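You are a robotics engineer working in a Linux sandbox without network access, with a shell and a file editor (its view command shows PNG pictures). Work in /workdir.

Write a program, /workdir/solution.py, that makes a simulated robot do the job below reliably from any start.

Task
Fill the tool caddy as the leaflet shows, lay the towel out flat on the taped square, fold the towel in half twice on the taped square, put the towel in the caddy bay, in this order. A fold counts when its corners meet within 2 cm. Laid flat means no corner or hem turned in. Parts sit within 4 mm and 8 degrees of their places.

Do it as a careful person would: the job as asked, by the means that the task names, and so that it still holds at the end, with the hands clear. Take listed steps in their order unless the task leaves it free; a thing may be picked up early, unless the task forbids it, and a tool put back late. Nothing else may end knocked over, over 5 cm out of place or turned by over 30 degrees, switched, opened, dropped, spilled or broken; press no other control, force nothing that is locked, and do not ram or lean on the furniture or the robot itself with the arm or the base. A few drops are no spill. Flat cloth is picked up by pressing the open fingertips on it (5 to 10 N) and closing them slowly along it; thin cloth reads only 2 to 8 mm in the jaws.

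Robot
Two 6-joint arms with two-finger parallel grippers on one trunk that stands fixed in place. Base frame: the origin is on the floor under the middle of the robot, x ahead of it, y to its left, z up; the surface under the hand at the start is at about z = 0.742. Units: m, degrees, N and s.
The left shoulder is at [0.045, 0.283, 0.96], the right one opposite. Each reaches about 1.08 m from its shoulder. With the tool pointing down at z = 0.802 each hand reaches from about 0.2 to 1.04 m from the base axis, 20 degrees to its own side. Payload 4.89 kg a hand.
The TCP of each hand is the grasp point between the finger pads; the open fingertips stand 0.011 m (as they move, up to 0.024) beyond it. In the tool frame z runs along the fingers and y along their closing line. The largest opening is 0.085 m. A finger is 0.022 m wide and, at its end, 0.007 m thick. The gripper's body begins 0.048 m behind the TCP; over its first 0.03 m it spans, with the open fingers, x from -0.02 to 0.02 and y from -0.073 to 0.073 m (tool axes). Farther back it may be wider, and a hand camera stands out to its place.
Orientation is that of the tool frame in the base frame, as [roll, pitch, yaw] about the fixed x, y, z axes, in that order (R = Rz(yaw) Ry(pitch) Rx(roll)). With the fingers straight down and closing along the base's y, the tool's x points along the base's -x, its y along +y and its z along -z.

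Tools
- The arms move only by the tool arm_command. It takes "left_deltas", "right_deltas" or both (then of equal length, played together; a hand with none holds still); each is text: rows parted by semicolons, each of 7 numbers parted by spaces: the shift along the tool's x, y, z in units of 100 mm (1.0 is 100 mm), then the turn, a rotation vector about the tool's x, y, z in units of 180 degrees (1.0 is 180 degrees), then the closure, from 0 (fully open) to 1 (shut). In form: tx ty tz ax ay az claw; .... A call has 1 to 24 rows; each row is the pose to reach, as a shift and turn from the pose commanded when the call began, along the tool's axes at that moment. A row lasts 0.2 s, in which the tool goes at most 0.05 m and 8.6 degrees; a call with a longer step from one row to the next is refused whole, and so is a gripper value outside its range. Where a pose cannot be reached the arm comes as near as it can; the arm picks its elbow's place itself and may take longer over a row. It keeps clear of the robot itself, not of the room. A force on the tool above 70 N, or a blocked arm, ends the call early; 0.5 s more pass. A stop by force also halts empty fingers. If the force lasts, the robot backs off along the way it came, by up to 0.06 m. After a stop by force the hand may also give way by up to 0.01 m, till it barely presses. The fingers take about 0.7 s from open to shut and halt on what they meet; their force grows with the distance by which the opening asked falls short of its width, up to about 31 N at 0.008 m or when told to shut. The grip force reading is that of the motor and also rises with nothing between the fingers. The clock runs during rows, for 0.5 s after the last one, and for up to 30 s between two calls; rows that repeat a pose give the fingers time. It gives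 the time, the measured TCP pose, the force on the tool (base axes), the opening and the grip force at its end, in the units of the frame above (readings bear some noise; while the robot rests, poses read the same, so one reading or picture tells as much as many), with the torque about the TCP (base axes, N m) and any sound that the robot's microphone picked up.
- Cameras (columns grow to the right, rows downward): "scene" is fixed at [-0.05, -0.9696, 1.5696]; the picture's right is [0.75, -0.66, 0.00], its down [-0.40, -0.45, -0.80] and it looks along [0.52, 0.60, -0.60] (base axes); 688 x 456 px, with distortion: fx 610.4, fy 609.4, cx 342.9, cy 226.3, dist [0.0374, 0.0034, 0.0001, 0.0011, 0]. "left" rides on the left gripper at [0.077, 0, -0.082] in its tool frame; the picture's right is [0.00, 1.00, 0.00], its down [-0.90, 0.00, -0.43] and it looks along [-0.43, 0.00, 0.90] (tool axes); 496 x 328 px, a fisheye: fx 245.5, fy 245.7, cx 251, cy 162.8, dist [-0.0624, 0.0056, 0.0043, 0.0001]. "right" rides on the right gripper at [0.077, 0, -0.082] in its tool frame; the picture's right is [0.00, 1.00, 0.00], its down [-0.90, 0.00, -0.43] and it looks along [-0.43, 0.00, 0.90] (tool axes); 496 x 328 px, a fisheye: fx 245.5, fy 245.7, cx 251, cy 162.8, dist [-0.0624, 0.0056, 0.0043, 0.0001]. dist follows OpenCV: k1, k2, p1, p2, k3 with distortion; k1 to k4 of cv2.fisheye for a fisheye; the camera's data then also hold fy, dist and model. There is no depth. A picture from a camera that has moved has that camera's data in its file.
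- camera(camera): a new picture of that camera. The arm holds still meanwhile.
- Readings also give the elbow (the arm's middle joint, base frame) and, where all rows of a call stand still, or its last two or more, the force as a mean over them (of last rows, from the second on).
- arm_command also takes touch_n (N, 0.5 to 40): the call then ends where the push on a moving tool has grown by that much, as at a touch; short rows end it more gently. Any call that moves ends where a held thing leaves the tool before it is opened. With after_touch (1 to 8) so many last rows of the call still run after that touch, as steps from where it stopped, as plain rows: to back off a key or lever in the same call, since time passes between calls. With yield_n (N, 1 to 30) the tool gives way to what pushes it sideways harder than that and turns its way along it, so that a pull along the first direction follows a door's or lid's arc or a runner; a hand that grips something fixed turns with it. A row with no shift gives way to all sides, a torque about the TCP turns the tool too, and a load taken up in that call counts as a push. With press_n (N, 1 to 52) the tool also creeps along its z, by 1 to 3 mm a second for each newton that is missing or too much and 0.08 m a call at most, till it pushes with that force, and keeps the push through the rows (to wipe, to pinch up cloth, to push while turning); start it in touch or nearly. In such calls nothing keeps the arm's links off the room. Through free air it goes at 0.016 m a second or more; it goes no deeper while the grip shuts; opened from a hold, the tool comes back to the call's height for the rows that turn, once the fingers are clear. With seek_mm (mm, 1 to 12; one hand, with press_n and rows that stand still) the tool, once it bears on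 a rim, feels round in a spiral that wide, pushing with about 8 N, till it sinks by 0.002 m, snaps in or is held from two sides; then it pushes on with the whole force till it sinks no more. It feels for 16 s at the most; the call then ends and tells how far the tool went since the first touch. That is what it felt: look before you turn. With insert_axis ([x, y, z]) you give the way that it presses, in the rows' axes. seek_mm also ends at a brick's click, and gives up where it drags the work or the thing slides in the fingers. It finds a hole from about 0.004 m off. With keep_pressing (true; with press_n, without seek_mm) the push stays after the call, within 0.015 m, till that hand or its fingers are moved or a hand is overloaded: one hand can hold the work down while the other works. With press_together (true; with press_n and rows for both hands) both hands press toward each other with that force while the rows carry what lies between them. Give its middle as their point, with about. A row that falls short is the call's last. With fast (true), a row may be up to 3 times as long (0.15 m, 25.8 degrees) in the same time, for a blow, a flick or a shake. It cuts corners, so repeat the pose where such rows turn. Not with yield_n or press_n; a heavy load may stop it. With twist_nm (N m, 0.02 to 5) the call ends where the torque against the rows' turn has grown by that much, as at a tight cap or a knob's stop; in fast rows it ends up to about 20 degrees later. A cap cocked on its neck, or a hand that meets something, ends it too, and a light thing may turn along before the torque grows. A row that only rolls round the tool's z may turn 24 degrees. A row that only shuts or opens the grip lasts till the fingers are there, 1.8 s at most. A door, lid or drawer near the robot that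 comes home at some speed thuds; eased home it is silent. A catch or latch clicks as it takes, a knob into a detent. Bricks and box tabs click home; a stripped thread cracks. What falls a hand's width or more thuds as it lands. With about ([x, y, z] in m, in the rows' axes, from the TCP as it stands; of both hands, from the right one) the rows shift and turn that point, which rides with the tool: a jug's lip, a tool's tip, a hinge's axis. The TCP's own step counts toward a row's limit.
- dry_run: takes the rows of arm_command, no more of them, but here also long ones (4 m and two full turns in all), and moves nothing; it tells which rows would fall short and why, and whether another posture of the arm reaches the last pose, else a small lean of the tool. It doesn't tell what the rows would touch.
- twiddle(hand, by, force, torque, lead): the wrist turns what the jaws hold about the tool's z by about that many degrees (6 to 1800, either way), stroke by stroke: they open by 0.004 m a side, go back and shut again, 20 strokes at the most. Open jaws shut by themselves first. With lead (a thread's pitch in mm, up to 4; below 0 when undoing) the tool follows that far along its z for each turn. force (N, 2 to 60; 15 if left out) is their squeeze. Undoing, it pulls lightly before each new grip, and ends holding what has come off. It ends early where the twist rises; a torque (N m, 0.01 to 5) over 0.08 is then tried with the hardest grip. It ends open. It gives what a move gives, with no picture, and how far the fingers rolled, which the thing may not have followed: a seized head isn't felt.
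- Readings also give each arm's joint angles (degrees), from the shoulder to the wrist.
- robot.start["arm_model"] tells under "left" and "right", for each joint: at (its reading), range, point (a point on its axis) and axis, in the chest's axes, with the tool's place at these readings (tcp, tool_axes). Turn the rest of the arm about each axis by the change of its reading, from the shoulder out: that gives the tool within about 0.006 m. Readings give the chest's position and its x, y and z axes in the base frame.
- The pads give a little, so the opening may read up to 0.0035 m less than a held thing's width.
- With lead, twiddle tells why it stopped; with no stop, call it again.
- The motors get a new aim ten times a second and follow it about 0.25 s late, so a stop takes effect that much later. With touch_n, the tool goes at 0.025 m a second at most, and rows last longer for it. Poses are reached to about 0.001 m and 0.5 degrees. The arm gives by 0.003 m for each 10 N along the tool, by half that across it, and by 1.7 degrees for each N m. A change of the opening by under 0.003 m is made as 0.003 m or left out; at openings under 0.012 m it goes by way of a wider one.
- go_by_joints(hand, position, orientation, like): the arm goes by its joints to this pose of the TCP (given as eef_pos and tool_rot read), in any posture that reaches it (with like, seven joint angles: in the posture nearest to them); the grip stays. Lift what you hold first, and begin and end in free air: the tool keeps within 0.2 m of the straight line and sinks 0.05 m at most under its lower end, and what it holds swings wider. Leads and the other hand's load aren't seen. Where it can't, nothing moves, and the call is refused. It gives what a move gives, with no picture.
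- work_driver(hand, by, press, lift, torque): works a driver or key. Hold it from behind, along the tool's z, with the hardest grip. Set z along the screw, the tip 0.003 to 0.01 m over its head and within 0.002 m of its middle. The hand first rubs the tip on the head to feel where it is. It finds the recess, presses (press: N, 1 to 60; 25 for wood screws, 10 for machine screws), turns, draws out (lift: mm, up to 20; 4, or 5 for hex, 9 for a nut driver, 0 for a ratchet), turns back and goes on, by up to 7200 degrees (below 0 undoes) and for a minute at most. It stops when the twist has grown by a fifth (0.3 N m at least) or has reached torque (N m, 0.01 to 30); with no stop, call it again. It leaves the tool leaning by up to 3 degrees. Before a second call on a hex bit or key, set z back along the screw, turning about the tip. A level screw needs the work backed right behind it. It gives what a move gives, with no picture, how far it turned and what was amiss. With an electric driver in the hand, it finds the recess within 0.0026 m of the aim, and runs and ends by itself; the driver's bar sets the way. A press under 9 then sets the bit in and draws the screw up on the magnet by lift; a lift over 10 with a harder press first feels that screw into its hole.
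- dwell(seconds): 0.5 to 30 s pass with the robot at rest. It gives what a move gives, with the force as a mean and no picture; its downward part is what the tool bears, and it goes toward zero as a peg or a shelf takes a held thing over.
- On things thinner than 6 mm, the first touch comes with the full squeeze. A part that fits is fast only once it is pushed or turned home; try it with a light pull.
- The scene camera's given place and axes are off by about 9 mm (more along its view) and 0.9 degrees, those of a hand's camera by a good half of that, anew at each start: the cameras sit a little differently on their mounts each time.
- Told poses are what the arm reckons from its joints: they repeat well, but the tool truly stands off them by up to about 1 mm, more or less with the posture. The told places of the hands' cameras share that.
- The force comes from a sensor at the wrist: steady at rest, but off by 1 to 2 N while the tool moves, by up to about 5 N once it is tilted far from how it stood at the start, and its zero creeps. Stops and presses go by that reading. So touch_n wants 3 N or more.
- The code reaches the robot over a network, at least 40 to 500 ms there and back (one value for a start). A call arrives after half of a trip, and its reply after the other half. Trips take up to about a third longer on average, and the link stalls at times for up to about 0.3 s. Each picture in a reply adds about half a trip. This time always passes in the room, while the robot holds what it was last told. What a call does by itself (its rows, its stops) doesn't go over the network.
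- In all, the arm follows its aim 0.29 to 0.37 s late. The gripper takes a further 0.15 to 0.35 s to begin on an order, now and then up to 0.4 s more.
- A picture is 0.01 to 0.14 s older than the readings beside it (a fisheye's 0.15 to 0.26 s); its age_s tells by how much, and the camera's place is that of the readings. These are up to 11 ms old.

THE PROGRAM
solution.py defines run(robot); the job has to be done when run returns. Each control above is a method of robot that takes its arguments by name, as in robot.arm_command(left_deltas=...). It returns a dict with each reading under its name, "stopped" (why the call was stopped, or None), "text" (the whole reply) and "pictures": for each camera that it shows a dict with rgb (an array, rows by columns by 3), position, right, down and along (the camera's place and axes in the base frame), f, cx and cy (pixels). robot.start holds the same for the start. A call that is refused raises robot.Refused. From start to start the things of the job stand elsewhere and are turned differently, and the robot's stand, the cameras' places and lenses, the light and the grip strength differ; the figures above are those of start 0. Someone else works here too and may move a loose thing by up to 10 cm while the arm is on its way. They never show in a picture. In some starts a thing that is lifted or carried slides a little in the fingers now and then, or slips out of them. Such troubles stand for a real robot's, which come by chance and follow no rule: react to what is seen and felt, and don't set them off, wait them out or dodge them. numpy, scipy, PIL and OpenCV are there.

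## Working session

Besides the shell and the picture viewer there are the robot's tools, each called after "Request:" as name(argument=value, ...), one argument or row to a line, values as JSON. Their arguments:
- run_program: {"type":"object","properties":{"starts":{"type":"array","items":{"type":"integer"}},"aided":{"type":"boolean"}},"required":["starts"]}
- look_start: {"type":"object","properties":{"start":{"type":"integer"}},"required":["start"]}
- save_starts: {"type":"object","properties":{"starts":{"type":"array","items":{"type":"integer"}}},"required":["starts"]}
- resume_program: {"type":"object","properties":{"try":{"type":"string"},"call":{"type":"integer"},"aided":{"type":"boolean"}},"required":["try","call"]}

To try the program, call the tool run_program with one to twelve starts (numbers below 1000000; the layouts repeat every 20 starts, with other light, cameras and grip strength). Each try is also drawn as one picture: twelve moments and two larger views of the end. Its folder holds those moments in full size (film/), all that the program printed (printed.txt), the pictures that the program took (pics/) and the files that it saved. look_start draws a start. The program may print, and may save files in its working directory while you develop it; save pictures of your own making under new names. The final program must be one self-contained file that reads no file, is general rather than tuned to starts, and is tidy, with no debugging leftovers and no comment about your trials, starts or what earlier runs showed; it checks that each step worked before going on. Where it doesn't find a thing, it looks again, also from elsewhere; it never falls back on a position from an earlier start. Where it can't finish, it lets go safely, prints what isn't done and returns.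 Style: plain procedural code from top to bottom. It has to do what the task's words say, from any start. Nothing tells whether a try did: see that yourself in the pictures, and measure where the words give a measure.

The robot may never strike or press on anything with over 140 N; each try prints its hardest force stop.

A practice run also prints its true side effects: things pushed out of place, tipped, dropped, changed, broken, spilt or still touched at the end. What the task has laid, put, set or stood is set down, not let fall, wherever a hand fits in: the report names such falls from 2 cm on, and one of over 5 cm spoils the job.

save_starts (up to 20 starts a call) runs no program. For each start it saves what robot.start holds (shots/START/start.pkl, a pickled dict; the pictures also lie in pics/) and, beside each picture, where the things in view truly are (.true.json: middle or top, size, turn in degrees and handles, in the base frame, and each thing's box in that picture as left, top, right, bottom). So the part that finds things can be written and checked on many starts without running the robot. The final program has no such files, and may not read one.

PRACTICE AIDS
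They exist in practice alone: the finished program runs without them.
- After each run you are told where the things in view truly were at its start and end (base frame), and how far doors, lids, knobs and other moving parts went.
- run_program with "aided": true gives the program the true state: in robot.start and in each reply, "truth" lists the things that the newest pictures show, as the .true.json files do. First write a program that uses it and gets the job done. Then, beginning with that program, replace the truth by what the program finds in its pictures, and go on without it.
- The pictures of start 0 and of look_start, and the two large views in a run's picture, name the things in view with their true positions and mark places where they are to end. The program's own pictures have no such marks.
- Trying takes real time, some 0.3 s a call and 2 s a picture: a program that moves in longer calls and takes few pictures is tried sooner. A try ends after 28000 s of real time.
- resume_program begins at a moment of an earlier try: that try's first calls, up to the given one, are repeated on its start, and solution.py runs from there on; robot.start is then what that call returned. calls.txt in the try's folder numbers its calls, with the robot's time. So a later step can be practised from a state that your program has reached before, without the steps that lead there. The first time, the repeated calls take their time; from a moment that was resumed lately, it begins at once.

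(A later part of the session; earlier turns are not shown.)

```bash
cd /workdir; sed -n 1,420p prog.py
```

```text
"""Fills the tool caddy, lays the towel flat, folds it twice and puts it in the caddy's bay."""
from itertools import permutations
from types import SimpleNamespace

import cv2
import numpy as np
from scipy.ndimage import gaussian_filter1d, map_coordinates, minimum_filter1d
from scipy.optimize import least_squares
from scipy.spatial.transform import Rotation

# Lengths are in metres and angles in degrees. The place of a thing on the table is (x, y, yaw).
X, Y, Z = np.eye(3)
HANDS = ("left", "right")
SIDES = {"left": 1, "right": -1}
TABLE = 0.742
OPEN = 0.085
CAMERA = np.array([0.077, 0.0, -0.082])      # in the tool frame
TABLE_COLOUR = np.array([0.51, 0.685, 0.60])  # where white is (1, 1, 1)

# The caddy's frame lies in the middle of its block; the bay is at -x and the holes run along y.
BLOCK_TOP = 0.770
BLOCK_SIZE = (0.074, 0.244)
CADDY_MIDDLE, CADDY_SIZE = -0.115, (0.310, 0.250)
BAY_MIDDLE, BAY_SIZE, BAY_FLOOR = -0.152, (0.228, 0.242), 0.746
# The tray's frame lies in its middle; the parts stand along x.
TRAY_SIZE, TRAY_RIM, TRAY_FLOOR = (0.300, 0.085), 0.7545, 0.746
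BOWL_RADIUS = 0.0238                          # inside the rim of the mortar and of the sieve
CARRY_HEIGHT = 0.865                          # of a carried part's foot: over the tallest standing part
CELL = 0.0015                                 # of the maps of the table on which the towel is traced
TOWEL = (0.350, 0.290)
PRESS = 7                                     # of the fingertips on cloth, in N
BITE = 0.033                                  # how far from its edge the towel is pinched
INSET = 0.040                                 # and how far from the corner
SQUARE, TAPE = 0.458, 0.019                   # the taped square's outer side, and the tape's width

# In the leaflet's order. stand: x on the tray; hole, bore, floor: y, radius and bottom of its hole;
# grip: the TCP's height over its foot; width: what the jaws read; turn: the hand's yaw on the tray;
# colour: of a tall part's shaft (the two bowls have none).
PARTS = [SimpleNamespace(**dict(zip("name colour height stand hole bore floor grip width turn".split(), row))) for row in (
    ("mortar", None, 0.030, -0.113, 0.0894, 0.0247, 0.760, 0.036, 0.058, 0),
    ("sieve", None, 0.028, -0.040, 0.0218, 0.0228, 0.762, 0.037, 0.050, 0),
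    ("pestle", "white", 0.074, 0.018, -0.0304, 0.0108, 0.748, 0.064, 0.014, 0),
    ("brush", "red", 0.102, 0.069, -0.0693, 0.0067, 0.748, 0.064, 0.012, 0),
    ("spatula", "yellow", 0.112, 0.120, -0.1053, 0.0045, 0.748, 0.069, 0.008, 90))]


class Unfinished(Exception):
    """A step could not be done."""


# ---------------------------------------------------------------- geometry

def unit(v):
    return np.asarray(v, float) / np.linalg.norm(v)


def heading(yaw):
    return np.array([np.cos(np.radians(yaw)), np.sin(np.radians(yaw)), 0.0])


def bearing(v):
    return np.degrees(np.arctan2(v[1], v[0]))


def nearest(angle, to, period=360):
    return (angle - to + period / 2) % period - period / 2 + to


def level(p, z):
    return np.array([p[0], p[1], z])


def placed(place, points):
    """Points given in the frame of a thing on the table, in the base frame."""
    return Rotation.from_euler("z", place[2], degrees=True).apply(points) + level(place, 0.0)


def relative(place, points):
    """Points in the base frame, in the frame of a thing on the table."""
    return Rotation.from_euler("z", -place[2], degrees=True).apply(points - level(place, 0.0))


def down(yaw, pitch=0.0):
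    """Fingers down and closing across the heading yaw, the camera behind them; pitch tips them ahead."""
    return Rotation.from_euler("ZY", [yaw, 180 - pitch], degrees=True)


def finger_length(gap):
    """How far the fingertips stand beyond the TCP."""
    return np.interp(gap, [0, 0.02, 0.035, 0.05, 0.06, 0.07, 0.085],
                     [0.024, 0.0238, 0.023, 0.0215, 0.0195, 0.017, 0.012])


def arm_stretch(hand, p, turn):
    """How far the wrist is from the shoulder, in the plane of the arm."""
    side = 1 if hand == "left" else -1
    axis = turn.apply(Z)
    wrist = p - 0.242 * axis - [0.06, 0.42 * side, 0.96]
    azimuth = bearing(wrist) + side * np.degrees(np.arcsin(min(1.0, 0.134 / np.hypot(*wrist[:2]))))
    normal = heading(azimuth + 90)
    wrist = wrist - 0.1 * unit(np.cross(axis, normal))
    return np.linalg.norm(wrist - normal * (wrist @ normal))


def leaned(hand, p, turn, limit=0.80):
    """The orientation turn, leaned away from the shoulder as far as it takes to reach p."""
    axis = unit(np.cross(p - [0.06, 0.42 if hand == "left" else -0.42, 0], Z))
    for angle in range(0, 60, 2):
        lean = Rotation.from_rotvec(axis * angle, degrees=True) * turn
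        if arm_stretch(hand, p, lean) < limit:
            break
    return lean


# ---------------------------------------------------------------- moving

def pose(bot, hand):
    return (np.array(bot.reading[hand + "_eef_pos"]),
            Rotation.from_euler("xyz", bot.reading[hand + "_tool_rot"], degrees=True))


def gap(bot, hand):
    return bot.reading[hand + "_finger_gap"]


def plan_rows(bot, ways, step, rows):
    """Cuts the ways of one or both hands into rows that pass their waypoints at the same moments."""
    paths = {hand: [(*pose(bot, hand), bot.opening[hand])] for hand in ways}
    for k in range(max(map(len, ways.values()))):
        legs, count = {}, rows
        for hand, way in ways.items():
            start = paths[hand][-1]
            given = (*way[min(k, len(way) - 1)], None, None, None)
            p, turn, opening = (old if new is None else new for old, new in zip(start, given))
            legs[hand] = start, p - start[0], (start[1].inv() * turn).as_rotvec(), opening - start[2]
            count = max(count, np.linalg.norm(legs[hand][1]) / step, np.degrees(np.linalg.norm(legs[hand][2])) / 8)
        count = int(np.ceil(count))
        for hand, ((p, turn, opening), shift, spin, widen) in legs.items():
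            paths[hand] += [(p + f * shift, turn * Rotation.from_rotvec(f * spin), opening + f * widen)
                            for f in np.arange(1, count + 1) / count]
    return paths


def move(bot, ways, step=0.045, rows=1, hold=0, **options):
    """Moves the hands through waypoints (TCP place, orientation, opening; None or left out keeps it).

    Returns False where a touch, a force or the arm's reach cut the move short.
    """
    paths = {hand: path + path[-1:] * hold for hand, path in plan_rows(bot, ways, step, rows).items()}
    for first in range(0, len(paths[next(iter(ways))]) - 1, 24):
        deltas = {}
        for hand, path in paths.items():
            origin, back = path[first][0], path[first][1].inv()
            lines = []
            for p, turn, opening in path[first + 1:first + 25]:
                row = [*back.apply(p - origin) * 10, *(back * turn).as_rotvec() / np.pi, np.clip(1 - opening / OPEN, 0, 1)]
                lines.append(" ".join("%.5f" % v for v in row))
                bot.opening[hand] = opening
            deltas[hand + "_deltas"] = ";".join(lines)
        bot.reading = bot.robot.arm_command(**deltas, **options)
        if bot.reading["stopped"] or "out of reach" in bot.reading["text"]:
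            return False
    return True


def travel(bot, ways, **how):
    """A move through free air, which has to arrive."""
    if not move(bot, ways, **how):
        ends = {hand: path[-1][0] for hand, path in plan_rows(bot, ways, 1.0, 1).items()}
        if bot.reading["stopped"] or any(np.linalg.norm(pose(bot, h)[0] - ends[h]) > 0.02 for h in ways):
            raise Unfinished("an arm was stopped on its way")


def hop(bot, hand, p, turn, opening=None, height=0.90):
    """Goes to a pose, staying over height on the way."""
    here, held = pose(bot, hand)
    way = [(p, turn, opening)]
    if p[2] < height:
        way.insert(0, (level(p, height), leaned(hand, level(p, height), turn), opening))
    if here[2] < height - 0.002:
        way.insert(0, (level(here, height), leaned(hand, level(here, height), held)))
    travel(bot, {hand: way})


# ---------------------------------------------------------------- seeing

def project(pic, points):
    """Pixel coordinates (column, row) of points in the base frame."""
    q = (points - pic.position) @ pic.axes.T
    r = np.hypot(q[..., 0], q[..., 1]) + 1e-12
    angle = np.arctan2(r, q[..., 2])
    scale = angle * np.polyval([*pic.dist[::-1], 1.0], np.minimum(angle, 1.4) ** 2) / r
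    return pic.centre + pic.focal * scale[..., None] * q[..., :2]


def sample(pic, image, points):
    uv = project(pic, points)
    return map_coordinates(image, [uv[..., 1], uv[..., 0]], order=1, output=float)


def remounted(pic, error):
    """The picture with its camera shifted (error[:3]) and turned (error[3:], radians) in its own axes."""
    position, axes = pic.told
    return SimpleNamespace(**{**vars(pic), "position": position + error[:3] @ axes,
                              "axes": Rotation.from_rotvec(error[3:]).as_matrix().T @ axes})


def white_balance(rgb):
    """The gains that give the green table top its known colour."""
    pixels = rgb.reshape(-1, 3)
    pixels = pixels[(pixels[:, 1] > 35) & (pixels[:, 1] > pixels[:, 2]) & (pixels[:, 1] < 240)]
    greenness = np.log(pixels[:, 1] / (pixels[:, 0] + 1))
    return TABLE_COLOUR / np.median(pixels[greenness > np.percentile(greenness, 92) - 0.08], axis=0)


def ramp(v, low, high):
    return np.clip((v - low) / (high - low), 0, 1)


def describe(raw, error, gain, tcp, turn, opening):
    """A hand camera's picture as maps of its colours, and of where the fingers leave the view free."""
    told = np.array(raw["position"]), np.array([raw["right"], raw["down"], raw["along"]])
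    pic = remounted(SimpleNamespace(told=told, dist=list(raw["dist"]), centre=np.array([raw["cx"], raw["cy"]]),
                                    focal=np.array([raw["f"], raw["fy"]])), error)
    pic.rgb = (raw["rgb"] * gain).astype(np.float32)
    red, green, blue = np.log(cv2.GaussianBlur(pic.rgb, (0, 0), 0.7) + 0.03).transpose(2, 0, 1)
    pic.light = pic.rgb.mean(axis=2)
    lit = ramp(pic.light, 0.15, 0.25)
    pic.blue = ramp(blue - green, 0.15, 0.35) * ramp(pic.light, 0.05, 0.12)
    pic.green = ramp(green - red, 0.10, 0.20) * ramp(blue - green, 0.15, 0.0) * lit
    pic.yellow = ramp(green - blue, 0.35, 0.7) * lit
    pic.brass = cv2.dilate(ramp(green - blue, 0.25, 0.4) * (1 - pic.green) * lit, np.ones((7, 7)))
    pic.red = ramp(red - green, 0.3, 0.6) * (1 - pic.yellow) * lit
    pic.white = ramp(pic.light, 0.35, 0.55) * (1 - pic.green) * (1 - pic.blue) * (1 - pic.yellow) * (1 - pic.red)

    free = cv2.morphologyEx((raw["rgb"].max(axis=2) > 12).astype(np.uint8), cv2.MORPH_CLOSE, np.ones((41, 41)))
    free = cv2.erode(free, np.ones((7, 7)), borderValue=0)
    for side in (-1, 1):
        for x, ys, zs in ((0.012, (-0.002, 0.014), (-0.03, finger_length(opening))),
                          (0.020, (-0.009, 0.034), (-0.07, finger_length(opening) - 0.040))):
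            box = [[a, side * (opening / 2 + b), c] for a in (-x, 0, x) for b in ys for c in zs]
            cv2.fillConvexPoly(free, cv2.convexHull(project(pic, tcp + turn.apply(box)).astype(np.int32)), 0)
    pic.free = free.astype(np.float32)
    return pic


def look(bot, hand):
    raw = bot.robot.camera(camera=hand)["pictures"][hand]
    if hand not in bot.gain:
        bot.gain[hand] = white_balance(raw["rgb"].astype(float))
    return describe(raw, bot.mount[hand], bot.gain[hand], *pose(bot, hand), gap(bot, hand))


def look_from(bot, hand, eye, yaw, pitch=0.0, opening=None):
    """Takes the camera to the point eye and takes a picture."""
    turn = down(yaw, pitch)
    turn = leaned(hand, eye - turn.apply(CAMERA), turn)
    hop(bot, hand, eye - turn.apply(CAMERA), turn, opening)
    return look(bot, hand)


def grid(place, size, cell, z):
    """Points on a level rectangle about a place; the first index runs along its x."""
    xs, ys = (cell * np.arange(-int(s / 2 / cell), int(s / 2 / cell) + 1) for s in size)
    x, y = np.meshgrid(xs, ys, indexing="ij")
    return level(place, z) + x[..., None] * heading(place[2]) + y[..., None] * heading(place[2] + 90)


def within(points, middle, size):
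    return (abs(points[..., 0] - middle[0]) < size[0] / 2) & (abs(points[..., 1] - middle[1]) < size[1] / 2)


def match(pic, pattern, around, span, yaws, z, cell):
    """The place within span of around where a pattern fits best, and its score (1 at best).

    pattern(points) gives (colour, region, weight) triples for points in the thing's own frame.
    """
    extent = 0.0
    probe = grid((0, 0, 0), (1.0, 1.0), 0.01, 0.0)
    for _, region, _ in pattern(probe):
        extent = max(extent, 2 * np.linalg.norm(probe[region], axis=1).max() + 0.02)
    ground = grid((*around[:2], 0), (2 * span + extent,) * 2, cell, z)
    free = sample(pic, pic.free, ground).astype(np.float32)
    maps = {colour: sample(pic, getattr(pic, colour), ground).astype(np.float32) * free for colour, _, _ in pattern(probe)}
    best = (-np.inf, None)
    for yaw in yaws:
        own, score = grid((0, 0, -yaw), (extent, extent), cell, 0.0), 0.0
        for colour, region, weight in pattern(own):
            kernel = (region / region.sum()).astype(np.float32)
            seen = cv2.matchTemplate(free, kernel, cv2.TM_CCORR)
            score += weight * 1.1 * cv2.matchTemplate(maps[colour], kernel, cv2.TM_CCORR) / (seen + 0.1)
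        i, j = np.unravel_index(score.argmax(), score.shape)
        if score[i, j] > best[0]:
            best = (score[i, j], np.array([*ground[i + len(own) // 2, j + len(own) // 2, :2], yaw]))
    return best[1], best[0]


def circle(radius, z, count=48):
    normals = np.array([heading(a) for a in np.arange(count) * 360 / count])
    return normals * radius + z * Z, normals


def rectangle(size, z, spacing=0.004, corner=0.01):
    points, normals = [], []
    for axis, other in ((0, 1), (1, 0)):
        along = np.arange(corner - size[other] / 2, size[other] / 2 - corner, spacing)
        for side in (-1, 1):
            normal = side * np.eye(3)[axis]
            points += [normal * size[axis] / 2 + t * np.eye(3)[other] + z * Z for t in along]
            normals += [normal] * len(along)
    return np.array(points), np.array(normals)


def fit_outline(pic, image, outline, place, reaches):
    """Snaps an outline (points, normals) onto the edges where the image rises along the normals.

    Gives the place, how far the outline had to swell, the edge points seen and which of them agree.
    """
    place, swell = np.array(place, float), 0.0
    for reach in reaches:
        normals = placed((0, 0, place[2]), outline[1])
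        points = placed(place, outline[0]) + swell * normals
        steps = np.linspace(-reach, reach, 41)
        lines = points[:, None] + steps[:, None] * normals[:, None]
        pixel = np.linalg.norm(points.mean(axis=0) - pic.position) / pic.focal[0]
        rise = gaussian_filter1d(sample(pic, image, lines), 0.6 * pixel * 20 / reach, axis=1, order=1, mode="nearest")
        offsets, strength = steps[rise.argmax(axis=1)], np.maximum(rise.max(axis=1), 0)
        strength *= sample(pic, pic.free, lines).min(axis=1) > 0.5
        weight = np.sqrt(np.minimum(strength / (np.percentile(strength, 70) + 1e-9), 1.0))
        basis = np.c_[normals[:, :2], np.cross(points - level(place, 0), normals)[:, 2], np.ones(len(points))]
        change = least_squares(lambda v: np.r_[weight * (basis @ v - offsets) / (0.5 * pixel), v / [0.01, 0.01, 0.1, 0.002]],
                               np.zeros(4), loss="cauchy", x_scale=0.001).x
        place += [change[0], change[1], np.degrees(change[2])]
        swell += change[3]
    agree = (abs(basis @ change - offsets) < pixel) & (weight > 0.35)
    return SimpleNamespace(place=place, swell=swell, seen=points + offsets[:, None] * normals, agree=agree)


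def fit_mount(sightings, place):
    """How the camera sits on its mount, from edges of one thing seen in several pictures.

    Each sighting is (picture, points seen, the same points and their normals in the thing's frame).
    """
    rays = [(seen - pic.position) @ pic.axes.T for pic, seen, _, _ in sightings]

    def misfit(v):
        errors = [v[:6] / [0.003, 0.003, 0.006, 0.006, 0.006, 0.006]]
        for ray, (pic, _, points, normals) in zip(rays, sightings):
            pic = remounted(pic, v[:6])
            direction = ray @ pic.axes
            hits = pic.position + direction * ((points[:, 2] - pic.position[2]) / direction[:, 2])[:, None]
            off = np.sum((hits - placed(v[6:], points)) * placed((0, 0, v[8]), normals), axis=1)
            errors.append(off * pic.focal[0] / np.linalg.norm(ray, axis=1))
        return np.concatenate(errors)

    fit = least_squares(misfit, np.r_[np.zeros(6), place], loss="soft_l1", f_scale=0.7, x_scale="jac")
    return fit.x[:6], fit.x[6:], np.median(abs(fit.fun[6:]))


# ---------------------------------------------------------------- the caddy and the tray

def caddy_pattern(points):
    block, bay = within(points, (0, 0), BLOCK_SIZE), within(points, (BAY_MIDDLE, 0), BAY_SIZE)
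    by_block = within(points, (0, 0), np.add(BLOCK_SIZE, 0.03)) & ~block
    around = within(points, (CADDY_MIDDLE, 0), np.add(CADDY_SIZE, 0.03)) & ~within(points, (CADDY_MIDDLE, 0), CADDY_SIZE)
    taken = within(points, (0, 0), (0.024, 0.23)) | within(points, (0, 0.058), (0.056, 0.128))
    return [("blue", block & ~taken, 0.5), ("blue", by_block, -0.5), ("white", bay, 0.2), ("green", block | bay, -1.0),
            ("green", around, 0.3)]


def tray_pattern(points):
    tray = within(points, (0, 0), TRAY_SIZE)
    around = within(points, (0, 0), np.add(TRAY_SIZE, 0.03)) & ~tray
    return [("white", tray, 0.5), ("green", tray, -1.0), ("green", around, 0.5), ("white", around, -0.3)]


def find_caddy(pic, known=None):
    """The caddy's place, close to where it is known to have been or else anywhere on the table; or None."""
    if known is None:
        known = match(pic, caddy_pattern, (0.58, -0.2), 0.33, range(-180, 180, 6), BLOCK_TOP, 0.005)[0]
    place, score = match(pic, caddy_pattern, known, 0.04, known[2] + np.arange(-6, 6.1), BLOCK_TOP, 0.002)
    return place if score > 0.55 and abs(place - known)[:2].max() < 0.035 else None


def find_hole(pic, caddy, part):
    """The middle of the part's hole, or None where it is filled or hidden."""
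    spots = grid((*placed(caddy, part.hole * Y)[:2], caddy[2]), (0.02, 0.02), 0.001, BLOCK_TOP).reshape(-1, 1, 3)
    points, normals = circle(part.bore, 0.0)
    outside, inside = (sample(pic, pic.light * pic.blue, spots + points + side * normals) for side in (0.0015, -0.0015))
    spot = spots[np.log((outside + 0.05) / (inside + 0.05)).clip(-0.3, 0.3).mean(axis=1).argmax(), 0]
    rim = fit_outline(pic, pic.light, circle(part.bore, BLOCK_TOP), level(spot, 0), (0.003, 0.002))
    empty = sample(pic, pic.white + pic.yellow + pic.red, spot + points * 0.6).mean() < 0.1
    return level(rim.place, BLOCK_TOP) if empty and rim.agree.mean() > 0.6 and abs(rim.swell) < 0.002 else None


def sight_holes(pic, caddy):
    """The holes that a picture shows, as a sighting for fit_mount."""
    found = [(find_hole(pic, caddy, part), [0, part.hole, BLOCK_TOP]) for part in PARTS]
    found = np.array([pair for pair in found if pair[0] is not None]).reshape(-1, 2, 3).repeat(2, axis=0)
    return pic, found[:, 0], found[:, 1], np.tile([X, Y], (len(found) // 2, 1))


def find_tray(pic, known=None):
    """The tray's place, close to where it is known to have been or else anywhere on the table; or None."""
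    if known is None:
        place, score = match(pic, tray_pattern, (0.55, -0.35), 0.3, range(-90, 90, 5), TRAY_RIM, 0.005)
    else:
        place, score = match(pic, tray_pattern, known, 0.03, known[2] + np.arange(-9, 10, 3), TRAY_RIM, 0.004)
    rim = fit_outline(pic, -pic.rgb[..., 0], rectangle(TRAY_SIZE, TRAY_RIM), place, (0.01, 0.005, 0.003))
    ends = rim.agree[abs(rectangle(TRAY_SIZE, TRAY_RIM)[1][:, 0]) > 0]
    return rim.place if score > 0.6 and rim.agree.mean() > 0.3 and ends.mean() > 0.2 else None


def find_bowl(pic, part, around, span, foot):
    """The foot of the mortar or the sieve, standing upright at the height foot; or None."""
    z = foot + part.height
    points, normals = circle(BOWL_RADIUS, 0.0, 32)
    bare = (1 - pic.green) * (1 - pic.blue) * pic.free
    spots = grid(level(around, 0), (2 * span, 2 * span), 0.0015, z).reshape(-1, 1, 3)
    spots = spots[sample(pic, bare * (pic.light < 0.75), spots + 0.7 * points[::4]).mean(axis=1) > 0.7]
```

```bash
cd /workdir; sed -n 420,907p prog.py
```

```text
    spots = spots[sample(pic, bare * (pic.light < 0.75), spots + 0.7 * points[::4]).mean(axis=1) > 0.7]
    rim, inside = (sample(pic, pic.light, spots + points + side * normals) for side in (0.0012, -0.003))
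    score = np.log((rim + 0.05) / (inside + 0.05)).clip(-0.2, 0.2).mean(axis=1) / 0.2
    score *= (sample(pic, pic.brass, spots + points).mean(axis=1) > 0.3) == (part.name == "sieve")
    if not (score > 0.7).any():
        return None
    fit = fit_outline(pic, pic.light, circle(BOWL_RADIUS, z), level(spots[score.argmax(), 0], 0), (0.003, 0.002))
    return level(fit.place, foot) if fit.agree.mean() > 0.5 else None


def is_seated(pic, caddy, part):
    """Whether the picture shows the part upright in its hole."""
    foot = placed(caddy, [0, part.hole, part.floor])
    if part.colour is None:
        seen = find_bowl(pic, part, foot, 0.015, part.floor)
        return seen is not None and np.linalg.norm(seen - foot) < 0.007
    shafts = grid(level(foot, 0), (0.014, 0.014), 0.001, foot[2]).reshape(-1, 1, 3) + np.outer(np.arange(0.028, 0.056, 0.002), Z)
    return sample(pic, getattr(pic, part.colour), shafts).mean(axis=1).max() > 0.5


def search(bot, find, what):
    """Looks over the right half of the table from one point after another until find sees its thing."""
    for x, y, yaw in ((0.58, -0.24, 0), (0.56, -0.40, 0), (0.62, -0.12, 0), (0.45, -0.3, 0), (0.55, -0.45, 60)):
        place = find(look_from(bot, "right", np.array([x, y, 1.2]), yaw, -12))
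        if place is not None:
            return place
    raise Unfinished("the %s was not found" % what)


def placing_yaw(caddy):
    """The hand's yaw over the block: jaws across the row, camera on the side of the holes still empty."""
    return nearest(caddy[2] + 90, 45)


def calibrate_right(bot):
    """Finds the caddy and, from its holes seen from all sides, how the right camera sits."""
    for _ in range(3):
        bot.caddy = search(bot, find_caddy, "caddy")
        sightings = []
        for shift, z, turn in ((0.05, 0.98, -90), (0, 0.895, -135), (0, 0.895, -85), (0, 0.895, -35),
                               (0, 0.895, 15), (-0.04, 0.96, 0)):
            hop(bot, "right", placed(bot.caddy, [0, shift, z]), down(placing_yaw(bot.caddy) + turn), OPEN, 0.89)
            pic = look(bot, "right")
            caddy = find_caddy(pic, bot.caddy)
            if caddy is None:
                break
            sightings.append(sight_holes(pic, caddy))
        sightings = [s for s in sightings if len(s[1]) >= 6]
        if len(sightings) >= 5:
            mount, caddy, misfit = fit_mount(sightings, bot.caddy)
            if misfit < 0.5:
                bot.mount["right"], bot.caddy = mount, caddy
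                return
    raise Unfinished("the caddy's holes could not be measured")


def locate_part(bot, part):
    """Looks at a part from close above. Gives its foot and the yaw to grip it with."""
    foot = placed(bot.tray, [part.stand, 0, TRAY_FLOOR])
    for _ in range(6):
        yaw = bot.tray[2] + part.turn
        pic = look_from(bot, "right", level(foot, 0.975) - 0.02 * heading(yaw), yaw, 0, OPEN)
        if part.colour is None:
            seen = find_bowl(pic, part, foot, 0.12, foot[2])
            if seen is None:
                seen = search(bot, lambda view: find_bowl(view, part, foot, 0.25, TRAY_FLOOR), part.name)
            raised = (within(relative(bot.tray, seen), (0, 0), TRAY_SIZE)
                      or within(relative(bot.caddy, seen), (BAY_MIDDLE, 0), BAY_SIZE))
            seen[2] = TRAY_FLOOR if raised else TABLE
        else:
            tray = find_tray(pic, bot.tray)
            bot.tray = search(bot, find_tray, "tray") if tray is None else tray
            seen = placed(bot.tray, [part.stand, 0, TRAY_FLOOR])
        if np.linalg.norm(seen - foot) < 0.012 and seen[2] == foot[2] and pose(bot, "right")[0][2] < 0.95:
            return seen, bot.tray[2] + part.turn
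        foot = seen
    raise Unfinished("the %s was not found" % part.name)


def holds(bot, part):
    return bot.opening["right"] == 0 and abs(gap(bot, "right") - part.width) < 0.004


def carry_part(bot, part, way, **how):
    """Moves the right hand with a part in it. False if the part has slipped out."""
    arrived = move(bot, {"right": way}, **how)
    if not arrived and holds(bot, part) and "left the tool" not in str(bot.reading["stopped"]):
        raise Unfinished("the hand with the %s was stopped on its way" % part.name)
    return arrived and holds(bot, part)


def let_go_of_part(bot, part):
    move(bot, {"right": [(None, None, part.width + 0.016)]})
    travel(bot, {"right": [(level(pose(bot, "right")[0], max(0.90, pose(bot, "right")[0][2])),)]}, step=0.03)


def pick_part(bot, part):
    """Lifts a part clear of the others. Gives where its foot is in the tool frame, or None if it isn't held."""
    foot, yaw = locate_part(bot, part)
    grip = foot + part.grip * Z
    hop(bot, "right", foot + (part.height + 0.03) * Z, down(yaw), min(OPEN, part.width + 0.03), 0.893)
    if move(bot, {"right": [(grip, down(yaw))]}, touch_n=6):
        move(bot, {"right": [(grip, down(yaw), part.width + 0.008)]})
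        move(bot, {"right": [(None, None, 0.0)]})
    tcp, turn = pose(bot, "right")
    if (holds(bot, part) and carry_part(bot, part, [(tcp + 0.03 * Z,)], step=0.01)
            and carry_part(bot, part, [(level(tcp, CARRY_HEIGHT + part.grip),)], step=0.03)):
        return turn.inv().apply(foot - tcp) * [1, 0, 1]
    let_go_of_part(bot, part)
    return None


def locate_hole(bot, part):
    """Looks at the part's hole from close above, past the part in the jaws. None if that has slipped out."""
    for back in (0.015, 0.0, 0.03, 0.015):
        turn = down(placing_yaw(bot.caddy))
        tcp = placed(bot.caddy, [0, part.hole, CARRY_HEIGHT + part.grip]) - turn.apply((CAMERA[0] - back) * X)
        if not carry_part(bot, part, [(tcp, turn)]):
            return None
        pic = look(bot, "right")
        caddy = find_caddy(pic, bot.caddy)
        bot.caddy = search(bot, find_caddy, "caddy") if caddy is None else caddy
        hole = None if caddy is None else find_hole(pic, caddy, part)
        if hole is not None:
            return hole
    raise Unfinished("the hole for the %s was not found" % part.name)


def insert_part(bot, part, foot):
    """Lowers the held part to the bottom of its hole, feeling for the hole if it meets the rim."""
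    def depth():
        return BLOCK_TOP - pose(bot, "right")[0][2] + foot[2]

    for _ in range(4):
        hole = locate_hole(bot, part)
        turn = down(placing_yaw(bot.caddy))
        at_rim = None if hole is None else hole - turn.apply(foot)
        if hole is None or not carry_part(bot, part, [(level(at_rim, CARRY_HEIGHT + part.grip), turn),
                                                      (at_rim + 0.022 * Z,)], step=0.03):
            return False
        if move(bot, {"right": [(at_rim + 0.003 * Z, turn)]}, touch_n=4):
            move(bot, {"right": [(at_rim + (part.floor - BLOCK_TOP - 0.005) * Z, turn)]}, step=0.002, touch_n=4)
        if depth() < BLOCK_TOP - part.floor - 0.002:
            move(bot, {"right": [()]}, rows=10, press_n=5)
        if depth() < 0.005:
            move(bot, {"right": [()]}, rows=3, press_n=8, seek_mm=4)
        if depth() > 0.005:
            return True
        if not carry_part(bot, part, [(level(pose(bot, "right")[0], CARRY_HEIGHT + part.grip),)], step=0.02):
            return False
    raise Unfinished("the %s would not go into its hole" % part.name)


def square_blade(bot, part):
    """Pinches the seated spatula's flat blade, which turns it along the row."""
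    tcp, turn = pose(bot, "right")
    move(bot, {"right": [(None, None, 0.022)]})
    travel(bot, {"right": [(tcp + (part.height - part.grip + 0.006) * Z, turn)]}, step=0.02)
    move(bot, {"right": [(None, None, 0.0)]}, rows=8, hold=3)


def check_seat(bot, part):
    for back in (0.06, 0.04, 0.08):
        yaw = placing_yaw(bot.caddy)
        pic = look_from(bot, "right", placed(bot.caddy, [0, part.hole, 0.98]) - back * heading(yaw), yaw, 0, OPEN)
        caddy = find_caddy(pic, bot.caddy)
        bot.caddy = search(bot, find_caddy, "caddy") if caddy is None else caddy
        if is_seated(pic, bot.caddy, part):
            return True
    return False


def seat_part(bot, part):
    for _ in range(5):
        foot = pick_part(bot, part)
        if foot is None:
            continue
        inserted = insert_part(bot, part, foot)
        if inserted and part.name == "spatula":
            square_blade(bot, part)
        let_go_of_part(bot, part)
        if inserted and check_seat(bot, part):
            return
    raise Unfinished("the %s could not be put in its place" % part.name)


def fill_caddy(bot):
    calibrate_right(bot)
    bot.tray = search(bot, find_tray, "tray")
    for part in PARTS:
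        seat_part(bot, part)


# ---------------------------------------------------------------- the taped square

def square_pattern(points):
    return [("yellow", within(points, (0, 0), (SQUARE,) * 2) & ~within(points, (0, 0), (SQUARE - 2 * TAPE,) * 2), 1.0)]


def find_square(pic):
    place, score = match(pic, square_pattern, (0.6, 0.2), 0.25, range(-45, 45, 3), TABLE, 0.006)
    return place if score > 0.4 else None


def sight_tape(pic, square):
    """The edges of the tape that a picture shows, as a sighting for fit_mount."""
    outer, inner = rectangle((SQUARE,) * 2, TABLE, 0.01, 0.025), rectangle((SQUARE - 2 * TAPE,) * 2, TABLE, 0.01)
    points, normals = np.r_[outer[0], inner[0]], np.r_[-outer[1], inner[1]]
    seen = placed(square, points)
    across = placed((0, 0, square[2]), normals)
    steps = np.linspace(-0.02, 0.02, 81)
    lines = seen[:, None] + steps[:, None] * across[:, None]
    rise = gaussian_filter1d(sample(pic, pic.rgb[..., 0] - pic.rgb[..., 2], lines), 2.5, axis=1, order=1, mode="nearest")
    seen += steps[rise.argmax(axis=1), None] * across
    clear = (sample(pic, pic.yellow * pic.free, seen + 0.006 * across) > 0.5) & (sample(pic, pic.green * pic.free, seen - 0.007 * across) > 0.5)
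    return pic, seen[clear], points[clear], normals[clear]


def calibrate_left(bot):
    """Finds the taped square and, from its edges seen from several sides, how the left camera sits."""
    for x, y in ((0.56, 0.22), (0.62, 0.12), (0.48, 0.32)):
        square = find_square(look_from(bot, "left", np.array([x, y, 1.22]), 0, -12, OPEN))
        if square is None:
            continue
        sightings = [sight_tape(look_from(bot, "left", placed(square, eye), yaw, pitch), square) for eye, yaw, pitch in (
            ((-0.02, 0.02, 1.2), 0, -12), ((-0.05, 0.08, 1.12), -70, -5), ((-0.05, -0.03, 1.12), 55, -8),
            ((-0.13, 0.02, 1.06), 0, 8))]
        if min(len(sighting[1]) for sighting in sightings) > 60:
            mount, square, misfit = fit_mount(sightings, square)
            if misfit < 0.6:
                bot.mount["left"], bot.square = mount, square
                return
    raise Unfinished("the taped square was not found")


# ---------------------------------------------------------------- seeing the towel

def towel_outline(pic, region, z, caddy=None):
    """The outline, anticlockwise, of the red-checked thing within a region (place, size) at the height z; or None."""
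    ground = grid(*region, CELL, z)
    cloth = sample(pic, (pic.white + pic.red) * pic.free, ground) > 0.5
    if caddy is not None:
        for rim in (TABLE, BLOCK_TOP):
            hiding = pic.position + (ground - pic.position) * (rim - pic.position[2]) / (z - pic.position[2])
            cloth &= ~within(relative(caddy, hiding.reshape(-1, 3)), (CADDY_MIDDLE, 0), np.add(CADDY_SIZE, 0.008)).reshape(cloth.shape)
    count, labels = cv2.connectedComponents(cv2.morphologyEx(cloth.astype(np.uint8), cv2.MORPH_OPEN, np.ones((3, 3))))
    checks = np.bincount(labels.ravel(), sample(pic, pic.red, ground).ravel(), count)[1:] * CELL ** 2
    if count < 2 or checks.max() < 2e-4:
        return None
    rim = max(cv2.findContours((labels == checks.argmax() + 1).astype(np.uint8), cv2.RETR_EXTERNAL, cv2.CHAIN_APPROX_NONE)[0], key=len)
    return resampled(ground[rim[:, 0, 1], rim[:, 0, 0]])


def fit_sides(outline, yaw=0.0):
    """The corners of the four-sided figure that fits an outline, anticlockwise from the near right one as seen along yaw."""
    yaw = nearest(cv2.minAreaRect(outline[:, :2].astype(np.float32))[2], yaw, 90)
    own = relative((0, 0, yaw), outline)[:, :2]
    own = (own - own.min(axis=0)) / np.ptp(own, axis=0) - 0.5
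    lines = []
    for axis, sign in ((0, -1), (1, -1), (0, 1), (1, 1)):
        side = outline[(sign * own[:, axis] > abs(own[:, 1 - axis])) & (abs(own[:, 1 - axis]) < 0.42), :2]
        dx, dy, x, y = cv2.fitLine(side.astype(np.float32), cv2.DIST_L1, 0, 1e-4, 1e-4).ravel()
        lines.append([dy, -dx, dx * y - dy * x])
    corners = np.cross(lines, np.roll(lines, -1, axis=0))
    return np.c_[corners[:, :2] / corners[:, 2:], np.full(4, TABLE)]


def resampled(outline):
    """The outline smoothed, with its points CELL apart."""
    ring = gaussian_filter1d(outline, 1.0, axis=0, mode="wrap")
    ring = np.r_[ring, ring[:1]]
    run = np.r_[0, np.linalg.norm(np.diff(ring, axis=0), axis=1).cumsum()]
    return np.array([np.interp(np.arange(0, run[-1], CELL), run, v) for v in ring.T]).T


def find_corners(outline):
    """The points of an outline that may be the towel's own corners, in the outline's order.

    Each has its tip, its inward bearing, its place on the outline, how much of the tip is missing, and a score.
    """
    before, after = (np.roll(outline, k, axis=0) - outline for k in (16, -16))
    angles = np.degrees(np.arctan2(np.cross(after, before)[:, 2], np.sum(after * before, axis=1))) % 360
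    corners = []
    for i in np.flatnonzero((angles < 130) & (angles == minimum_filter1d(angles, 29, mode="wrap"))):
        arms = [np.take(outline, i + side * np.arange(7, 23), axis=0, mode="wrap") for side in (-1, 1)]
        ways = [unit(arm[8:].mean(axis=0) - arm[:8].mean(axis=0)) for arm in arms]
        bend = sum(np.cross(arm - arm.mean(axis=0), way)[:, 2].std() for arm, way in zip(arms, ways))
        angle = (bearing(ways[0]) - bearing(ways[1])) % 360
        back = np.linalg.lstsq(np.c_[ways[0], -ways[1]], arms[1].mean(axis=0) - arms[0].mean(axis=0), rcond=None)[0]
        blunt = np.linalg.norm(arms[0].mean(axis=0) + back[0] * ways[0] - outline, axis=1).min()
        corners.append(SimpleNamespace(tip=outline[i], inward=bearing(ways[1]) + angle / 2, index=i, blunt=blunt,
                                       score=1 - abs(angle - 88) / 60 - bend / 0.004 - min(blunt, 0.012) / 0.03))
    return corners


def find_hem(outline):
    """The two corners, one for each hand, that are most likely the ends of one free hem facing away from the robot."""
    best = SimpleNamespace(score=-np.inf)
    for first, second in permutations(find_corners(outline), 2):
        count = (second.index - first.index) % len(outline)
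        hem = np.take(outline, first.index + np.arange(count + 1), axis=0, mode="wrap")[:, :2].astype(np.float32)
        hull = cv2.convexHull(hem)
        notch = max(cv2.pointPolygonTest(hull, tuple(map(float, p)), True) for p in hem[::3])
        facing = np.sin(np.radians(bearing(second.tip - first.tip)))
        score = (first.score + second.score + min(facing, 0.5) - notch / 0.03
                 - max(0.23 - count * CELL, count * CELL - 0.30, 0) / 0.06)
        if score > best.score:
            best = SimpleNamespace(ends={"right": first, "left": second}, length=count * CELL, score=score)
    return best


def hem_grips(outline, hem, inset):
    """For each hand, the point of the hem that lies inset from its end, and the bearing of the hem's outside there."""
    grips = {}
    for hand, side in SIDES.items():
        stretch = np.take(outline, hem.ends[hand].index - side * int(inset / CELL) + np.arange(-12, 13), axis=0, mode="wrap")
        grips[hand] = level(stretch.mean(axis=0), TABLE), bearing(stretch[13:].mean(axis=0) - stretch[:12].mean(axis=0)) - 90
    return grips


def park_right(bot):
    """Draws the right hand back toward the robot, then aside."""
    here, turn = pose(bot, "right")
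    rest = np.array([0.40, bot.square[1] - 0.58, 1.02])
    if np.linalg.norm(here - rest) > 0.03:
        high = level(here, max(here[2], 0.92))
        back = np.array([min(here[0], max(0.45, bot.square[0] - 0.05)), here[1], high[2]])
        travel(bot, {"right": [(high, leaned("right", high, turn)), (back, down(45)), (rest, down(45), OPEN)]})


def view_towel(bot, middle, height):
    """The towel's outline as seen from above a point; or None."""
    park_right(bot)
    pic = look_from(bot, "left", level(middle, TABLE + height), 0, -12, OPEN)
    return towel_outline(pic, ((*middle[:2], 0), (0.7, 0.7)), TABLE + 0.002, bot.caddy)


def find_towel(bot, around, height):
    """The towel's outline as seen from straight above it. Looks where it is expected, then all over the square."""
    for shift in ((0, 0, 0), None, (-0.12, -0.12, 0), (0.12, 0.12, 0), (0.12, -0.12, 0), (-0.12, 0.12, 0)):
        middle = around if shift is None or not any(shift) else placed(bot.square, shift)
        outline = view_towel(bot, middle, height if shift == (0, 0, 0) else 0.46)
        for _ in range(3):
            if outline is None:
                break
            seen = (outline.min(axis=0) + outline.max(axis=0)) / 2
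            if np.linalg.norm((seen - middle)[:2]) < 0.035:
                return outline
            middle, outline = seen, view_towel(bot, seen, height)
    raise Unfinished("the towel was not found")


# ---------------------------------------------------------------- handling cloth

def tips(hand, point, yaw, opening=0.0, both=False):
    """The waypoint that has the fingertips on either side of point, leaned no more than the reach demands.

    With both, the hand leans only in the way that keeps both fingertips at one height.
    """
    def stretch(turn):
        return arm_stretch(hand, point - 0.022 * turn.apply(Z), turn)

    axis = heading(yaw + 90) if both else heading(bearing(point - [0.06, 0.42 * SIDES[hand], 0]) + 90)
    for angle in range(46):
        turn = min((Rotation.from_rotvec(side * angle * axis, degrees=True) * down(yaw) for side in (1, -1)), key=stretch)
        if stretch(turn) < 0.80:
            break
    low = 0.011 * abs(turn.apply(X)[2]) + (opening / 2 + 0.007) * abs(turn.apply(Y)[2])
    return point - finger_length(opening) * turn.apply(Z) + low * Z, turn, opening


def fingertips(bot, hand):
    tcp, turn = pose(bot, hand)
    return tcp + finger_length(gap(bot, hand)) * turn.apply(Z)


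def rise(bot, hands, height):
    """Lifts the hands straight up till their fingertips are that far over the table."""
    ways = {}
    for hand in hands:
        tcp, turn = pose(bot, hand)
        tcp[2] = max(tcp[2], TABLE + height + 0.024)
        ways[hand] = [(tcp, leaned(hand, tcp, turn, 0.812))]
    travel(bot, ways, step=0.03)


def load(bot, hand):
    """The force on a hand along its fingers, and the torque about the line between its fingertips' middles."""
    turn = pose(bot, hand)[1]
    force, torque = (turn.inv().apply(bot.reading[hand + name]) for name in ("_ft_force", "_torque"))
    return np.array([force[2], torque[0] + 0.022 * force[1]])


def press_evenly(bot, hands, span):
    """Presses the open fingertips down, rolling each hand until both of them bear."""
    idle = {hand: load(bot, hand) for hand in hands}
    rolls = dict.fromkeys(hands, 0.0)
    for _ in range(7):
        move(bot, {hand: [(None, pose(bot, hand)[1] * Rotation.from_euler("x", rolls[hand], degrees=True))]
                   for hand in hands}, hold=2, press_n=PRESS)
        for hand in hands:
            force, torque = load(bot, hand) - idle[hand]
            uneven = np.clip(torque / (max(-force, 4.0) * span / 2), -1, 1)
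            if abs(uneven) < 0.5:
                rolls[hand] = 0.0
            else:
                rolls[hand] = np.clip(2 * rolls[hand], -1.6, 1.6) if uneven * rolls[hand] > 0 else 0.4 * uneven
        if not any(rolls.values()):
            return


def pinch_spot(grip, bite):
    """The point between the open fingertips for pinching an edge, and their opening."""
    opening = bite + 0.016
    return grip.point - (bite - opening / 2) * heading(grip.out), opening


def hover(bot, grips, bite):
    """Brings the open fingers over the edge points to be pinched."""
    rise(bot, grips, 0.10)
    ways = {}
    for hand, grip in grips.items():
        point, opening = pinch_spot(grip, bite)
        ways[hand] = [tips(hand, level(point, 0.90 if hand == "right" else 0.85), grip.yaw, opening),
                      tips(hand, point + 0.05 * Z, grip.yaw, opening, True)]
    travel(bot, ways)


def pinch(bot, grips, bite):
    """Presses the hovering fingers on both sides of an edge and closes them, the one on the cloth keeping its place."""
    ways = {}
    for hand, grip in grips.items():
        point, opening = pinch_spot(grip, bite)
        ways[hand] = [tips(hand, point + z * Z, grip.yaw, opening, True) for z in (0.03, 0.012, 0.005, 0.003)]
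    move(bot, ways, hold=3)
    press_evenly(bot, grips, opening + 0.007)
    move(bot, {hand: [(pose(bot, hand)[0] - (opening / 2 - 0.005) * heading(grip.out), None, 0.014)]
               for hand, grip in grips.items()}, rows=6, press_n=PRESS)
    for _ in range(3):
        move(bot, {hand: [(None, None, 0.0)] for hand in grips}, hold=1, press_n=PRESS)
        if min(bot.reading[hand + "_grasp_force"] for hand in grips) > 12:
            break
    return {hand: gap(bot, hand) for hand in grips}


def holds_cloth(bot, hands):
    return all(bot.opening[hand] == 0 and gap(bot, hand) > 0.0008 for hand in hands)


def hold_poses(grips, stations):
    """Waypoints for two hands that hold one edge. A station is (its middle, the bearing of its outside, their distance)."""
    return {hand: [tips(hand, middle + grip.side * width / 2 * heading(out + 90), grip.yaw + out - grip.out)
                   for middle, out, width in stations] for hand, grip in grips.items()}


def let_go_of_edge(bot, grips, out):
    """Opens the hands just over the table, the finger on the side of the cloth keeping its place."""
    move(bot, {hand: [tips(hand, fingertips(bot, hand) + 0.025 * heading(out), grip.yaw + out - grip.out, 0.05)]
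               for hand, grip in grips.items()}, hold=3)
    rise(bot, grips, 0.07)


def spread(bot, outline, hem, middle):
    """Lifts the towel by one hem, pulls that taut and lays the towel out around middle."""
    grips = {hand: SimpleNamespace(point=point, out=out, yaw=out - 90, side=SIDES[hand])
             for hand, (point, out) in hem_grips(outline, hem, INSET).items()}
    hover(bot, grips, BITE)
    pinch(bot, grips, BITE)
    rise(bot, HANDS, 0.07)
    high = np.array([max(middle[0] - 0.11, 0.40), middle[1], TABLE + 0.36])
    end = level(middle + (TOWEL[0] / 2 - 0.028) * X, TABLE + 0.025)
    move(bot, hold_poses(grips, [(high, 0, hem.length - 2 * INSET - 0.025)]), step=0.04, hold=1)
    move(bot, hold_poses(grips, [(high, 0, TOWEL[0] - 2 * INSET)]), step=0.002, touch_n=3)
    width = np.linalg.norm(fingertips(bot, "left") - fingertips(bot, "right")) - 0.005
    way = high - 0.04 * X, high + 0.02 * X - 0.06 * Z, end - 0.03 * X + 0.025 * Z, end
    move(bot, hold_poses(grips, [(point, 0, width) for point in way]), step=0.03)
    let_go_of_edge(bot, grips, 0)


def start(robot):
    return SimpleNamespace(robot=robot, reading=robot.start, gain={}, opening={hand: OPEN for hand in HANDS},
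                           mount={hand: np.zeros(6) for hand in HANDS})


def run(robot):
    bot = start(robot)
    hop(bot, "left", np.array([0.45, 0.45, 1.05]), down(0))
    fill_caddy(bot)
```

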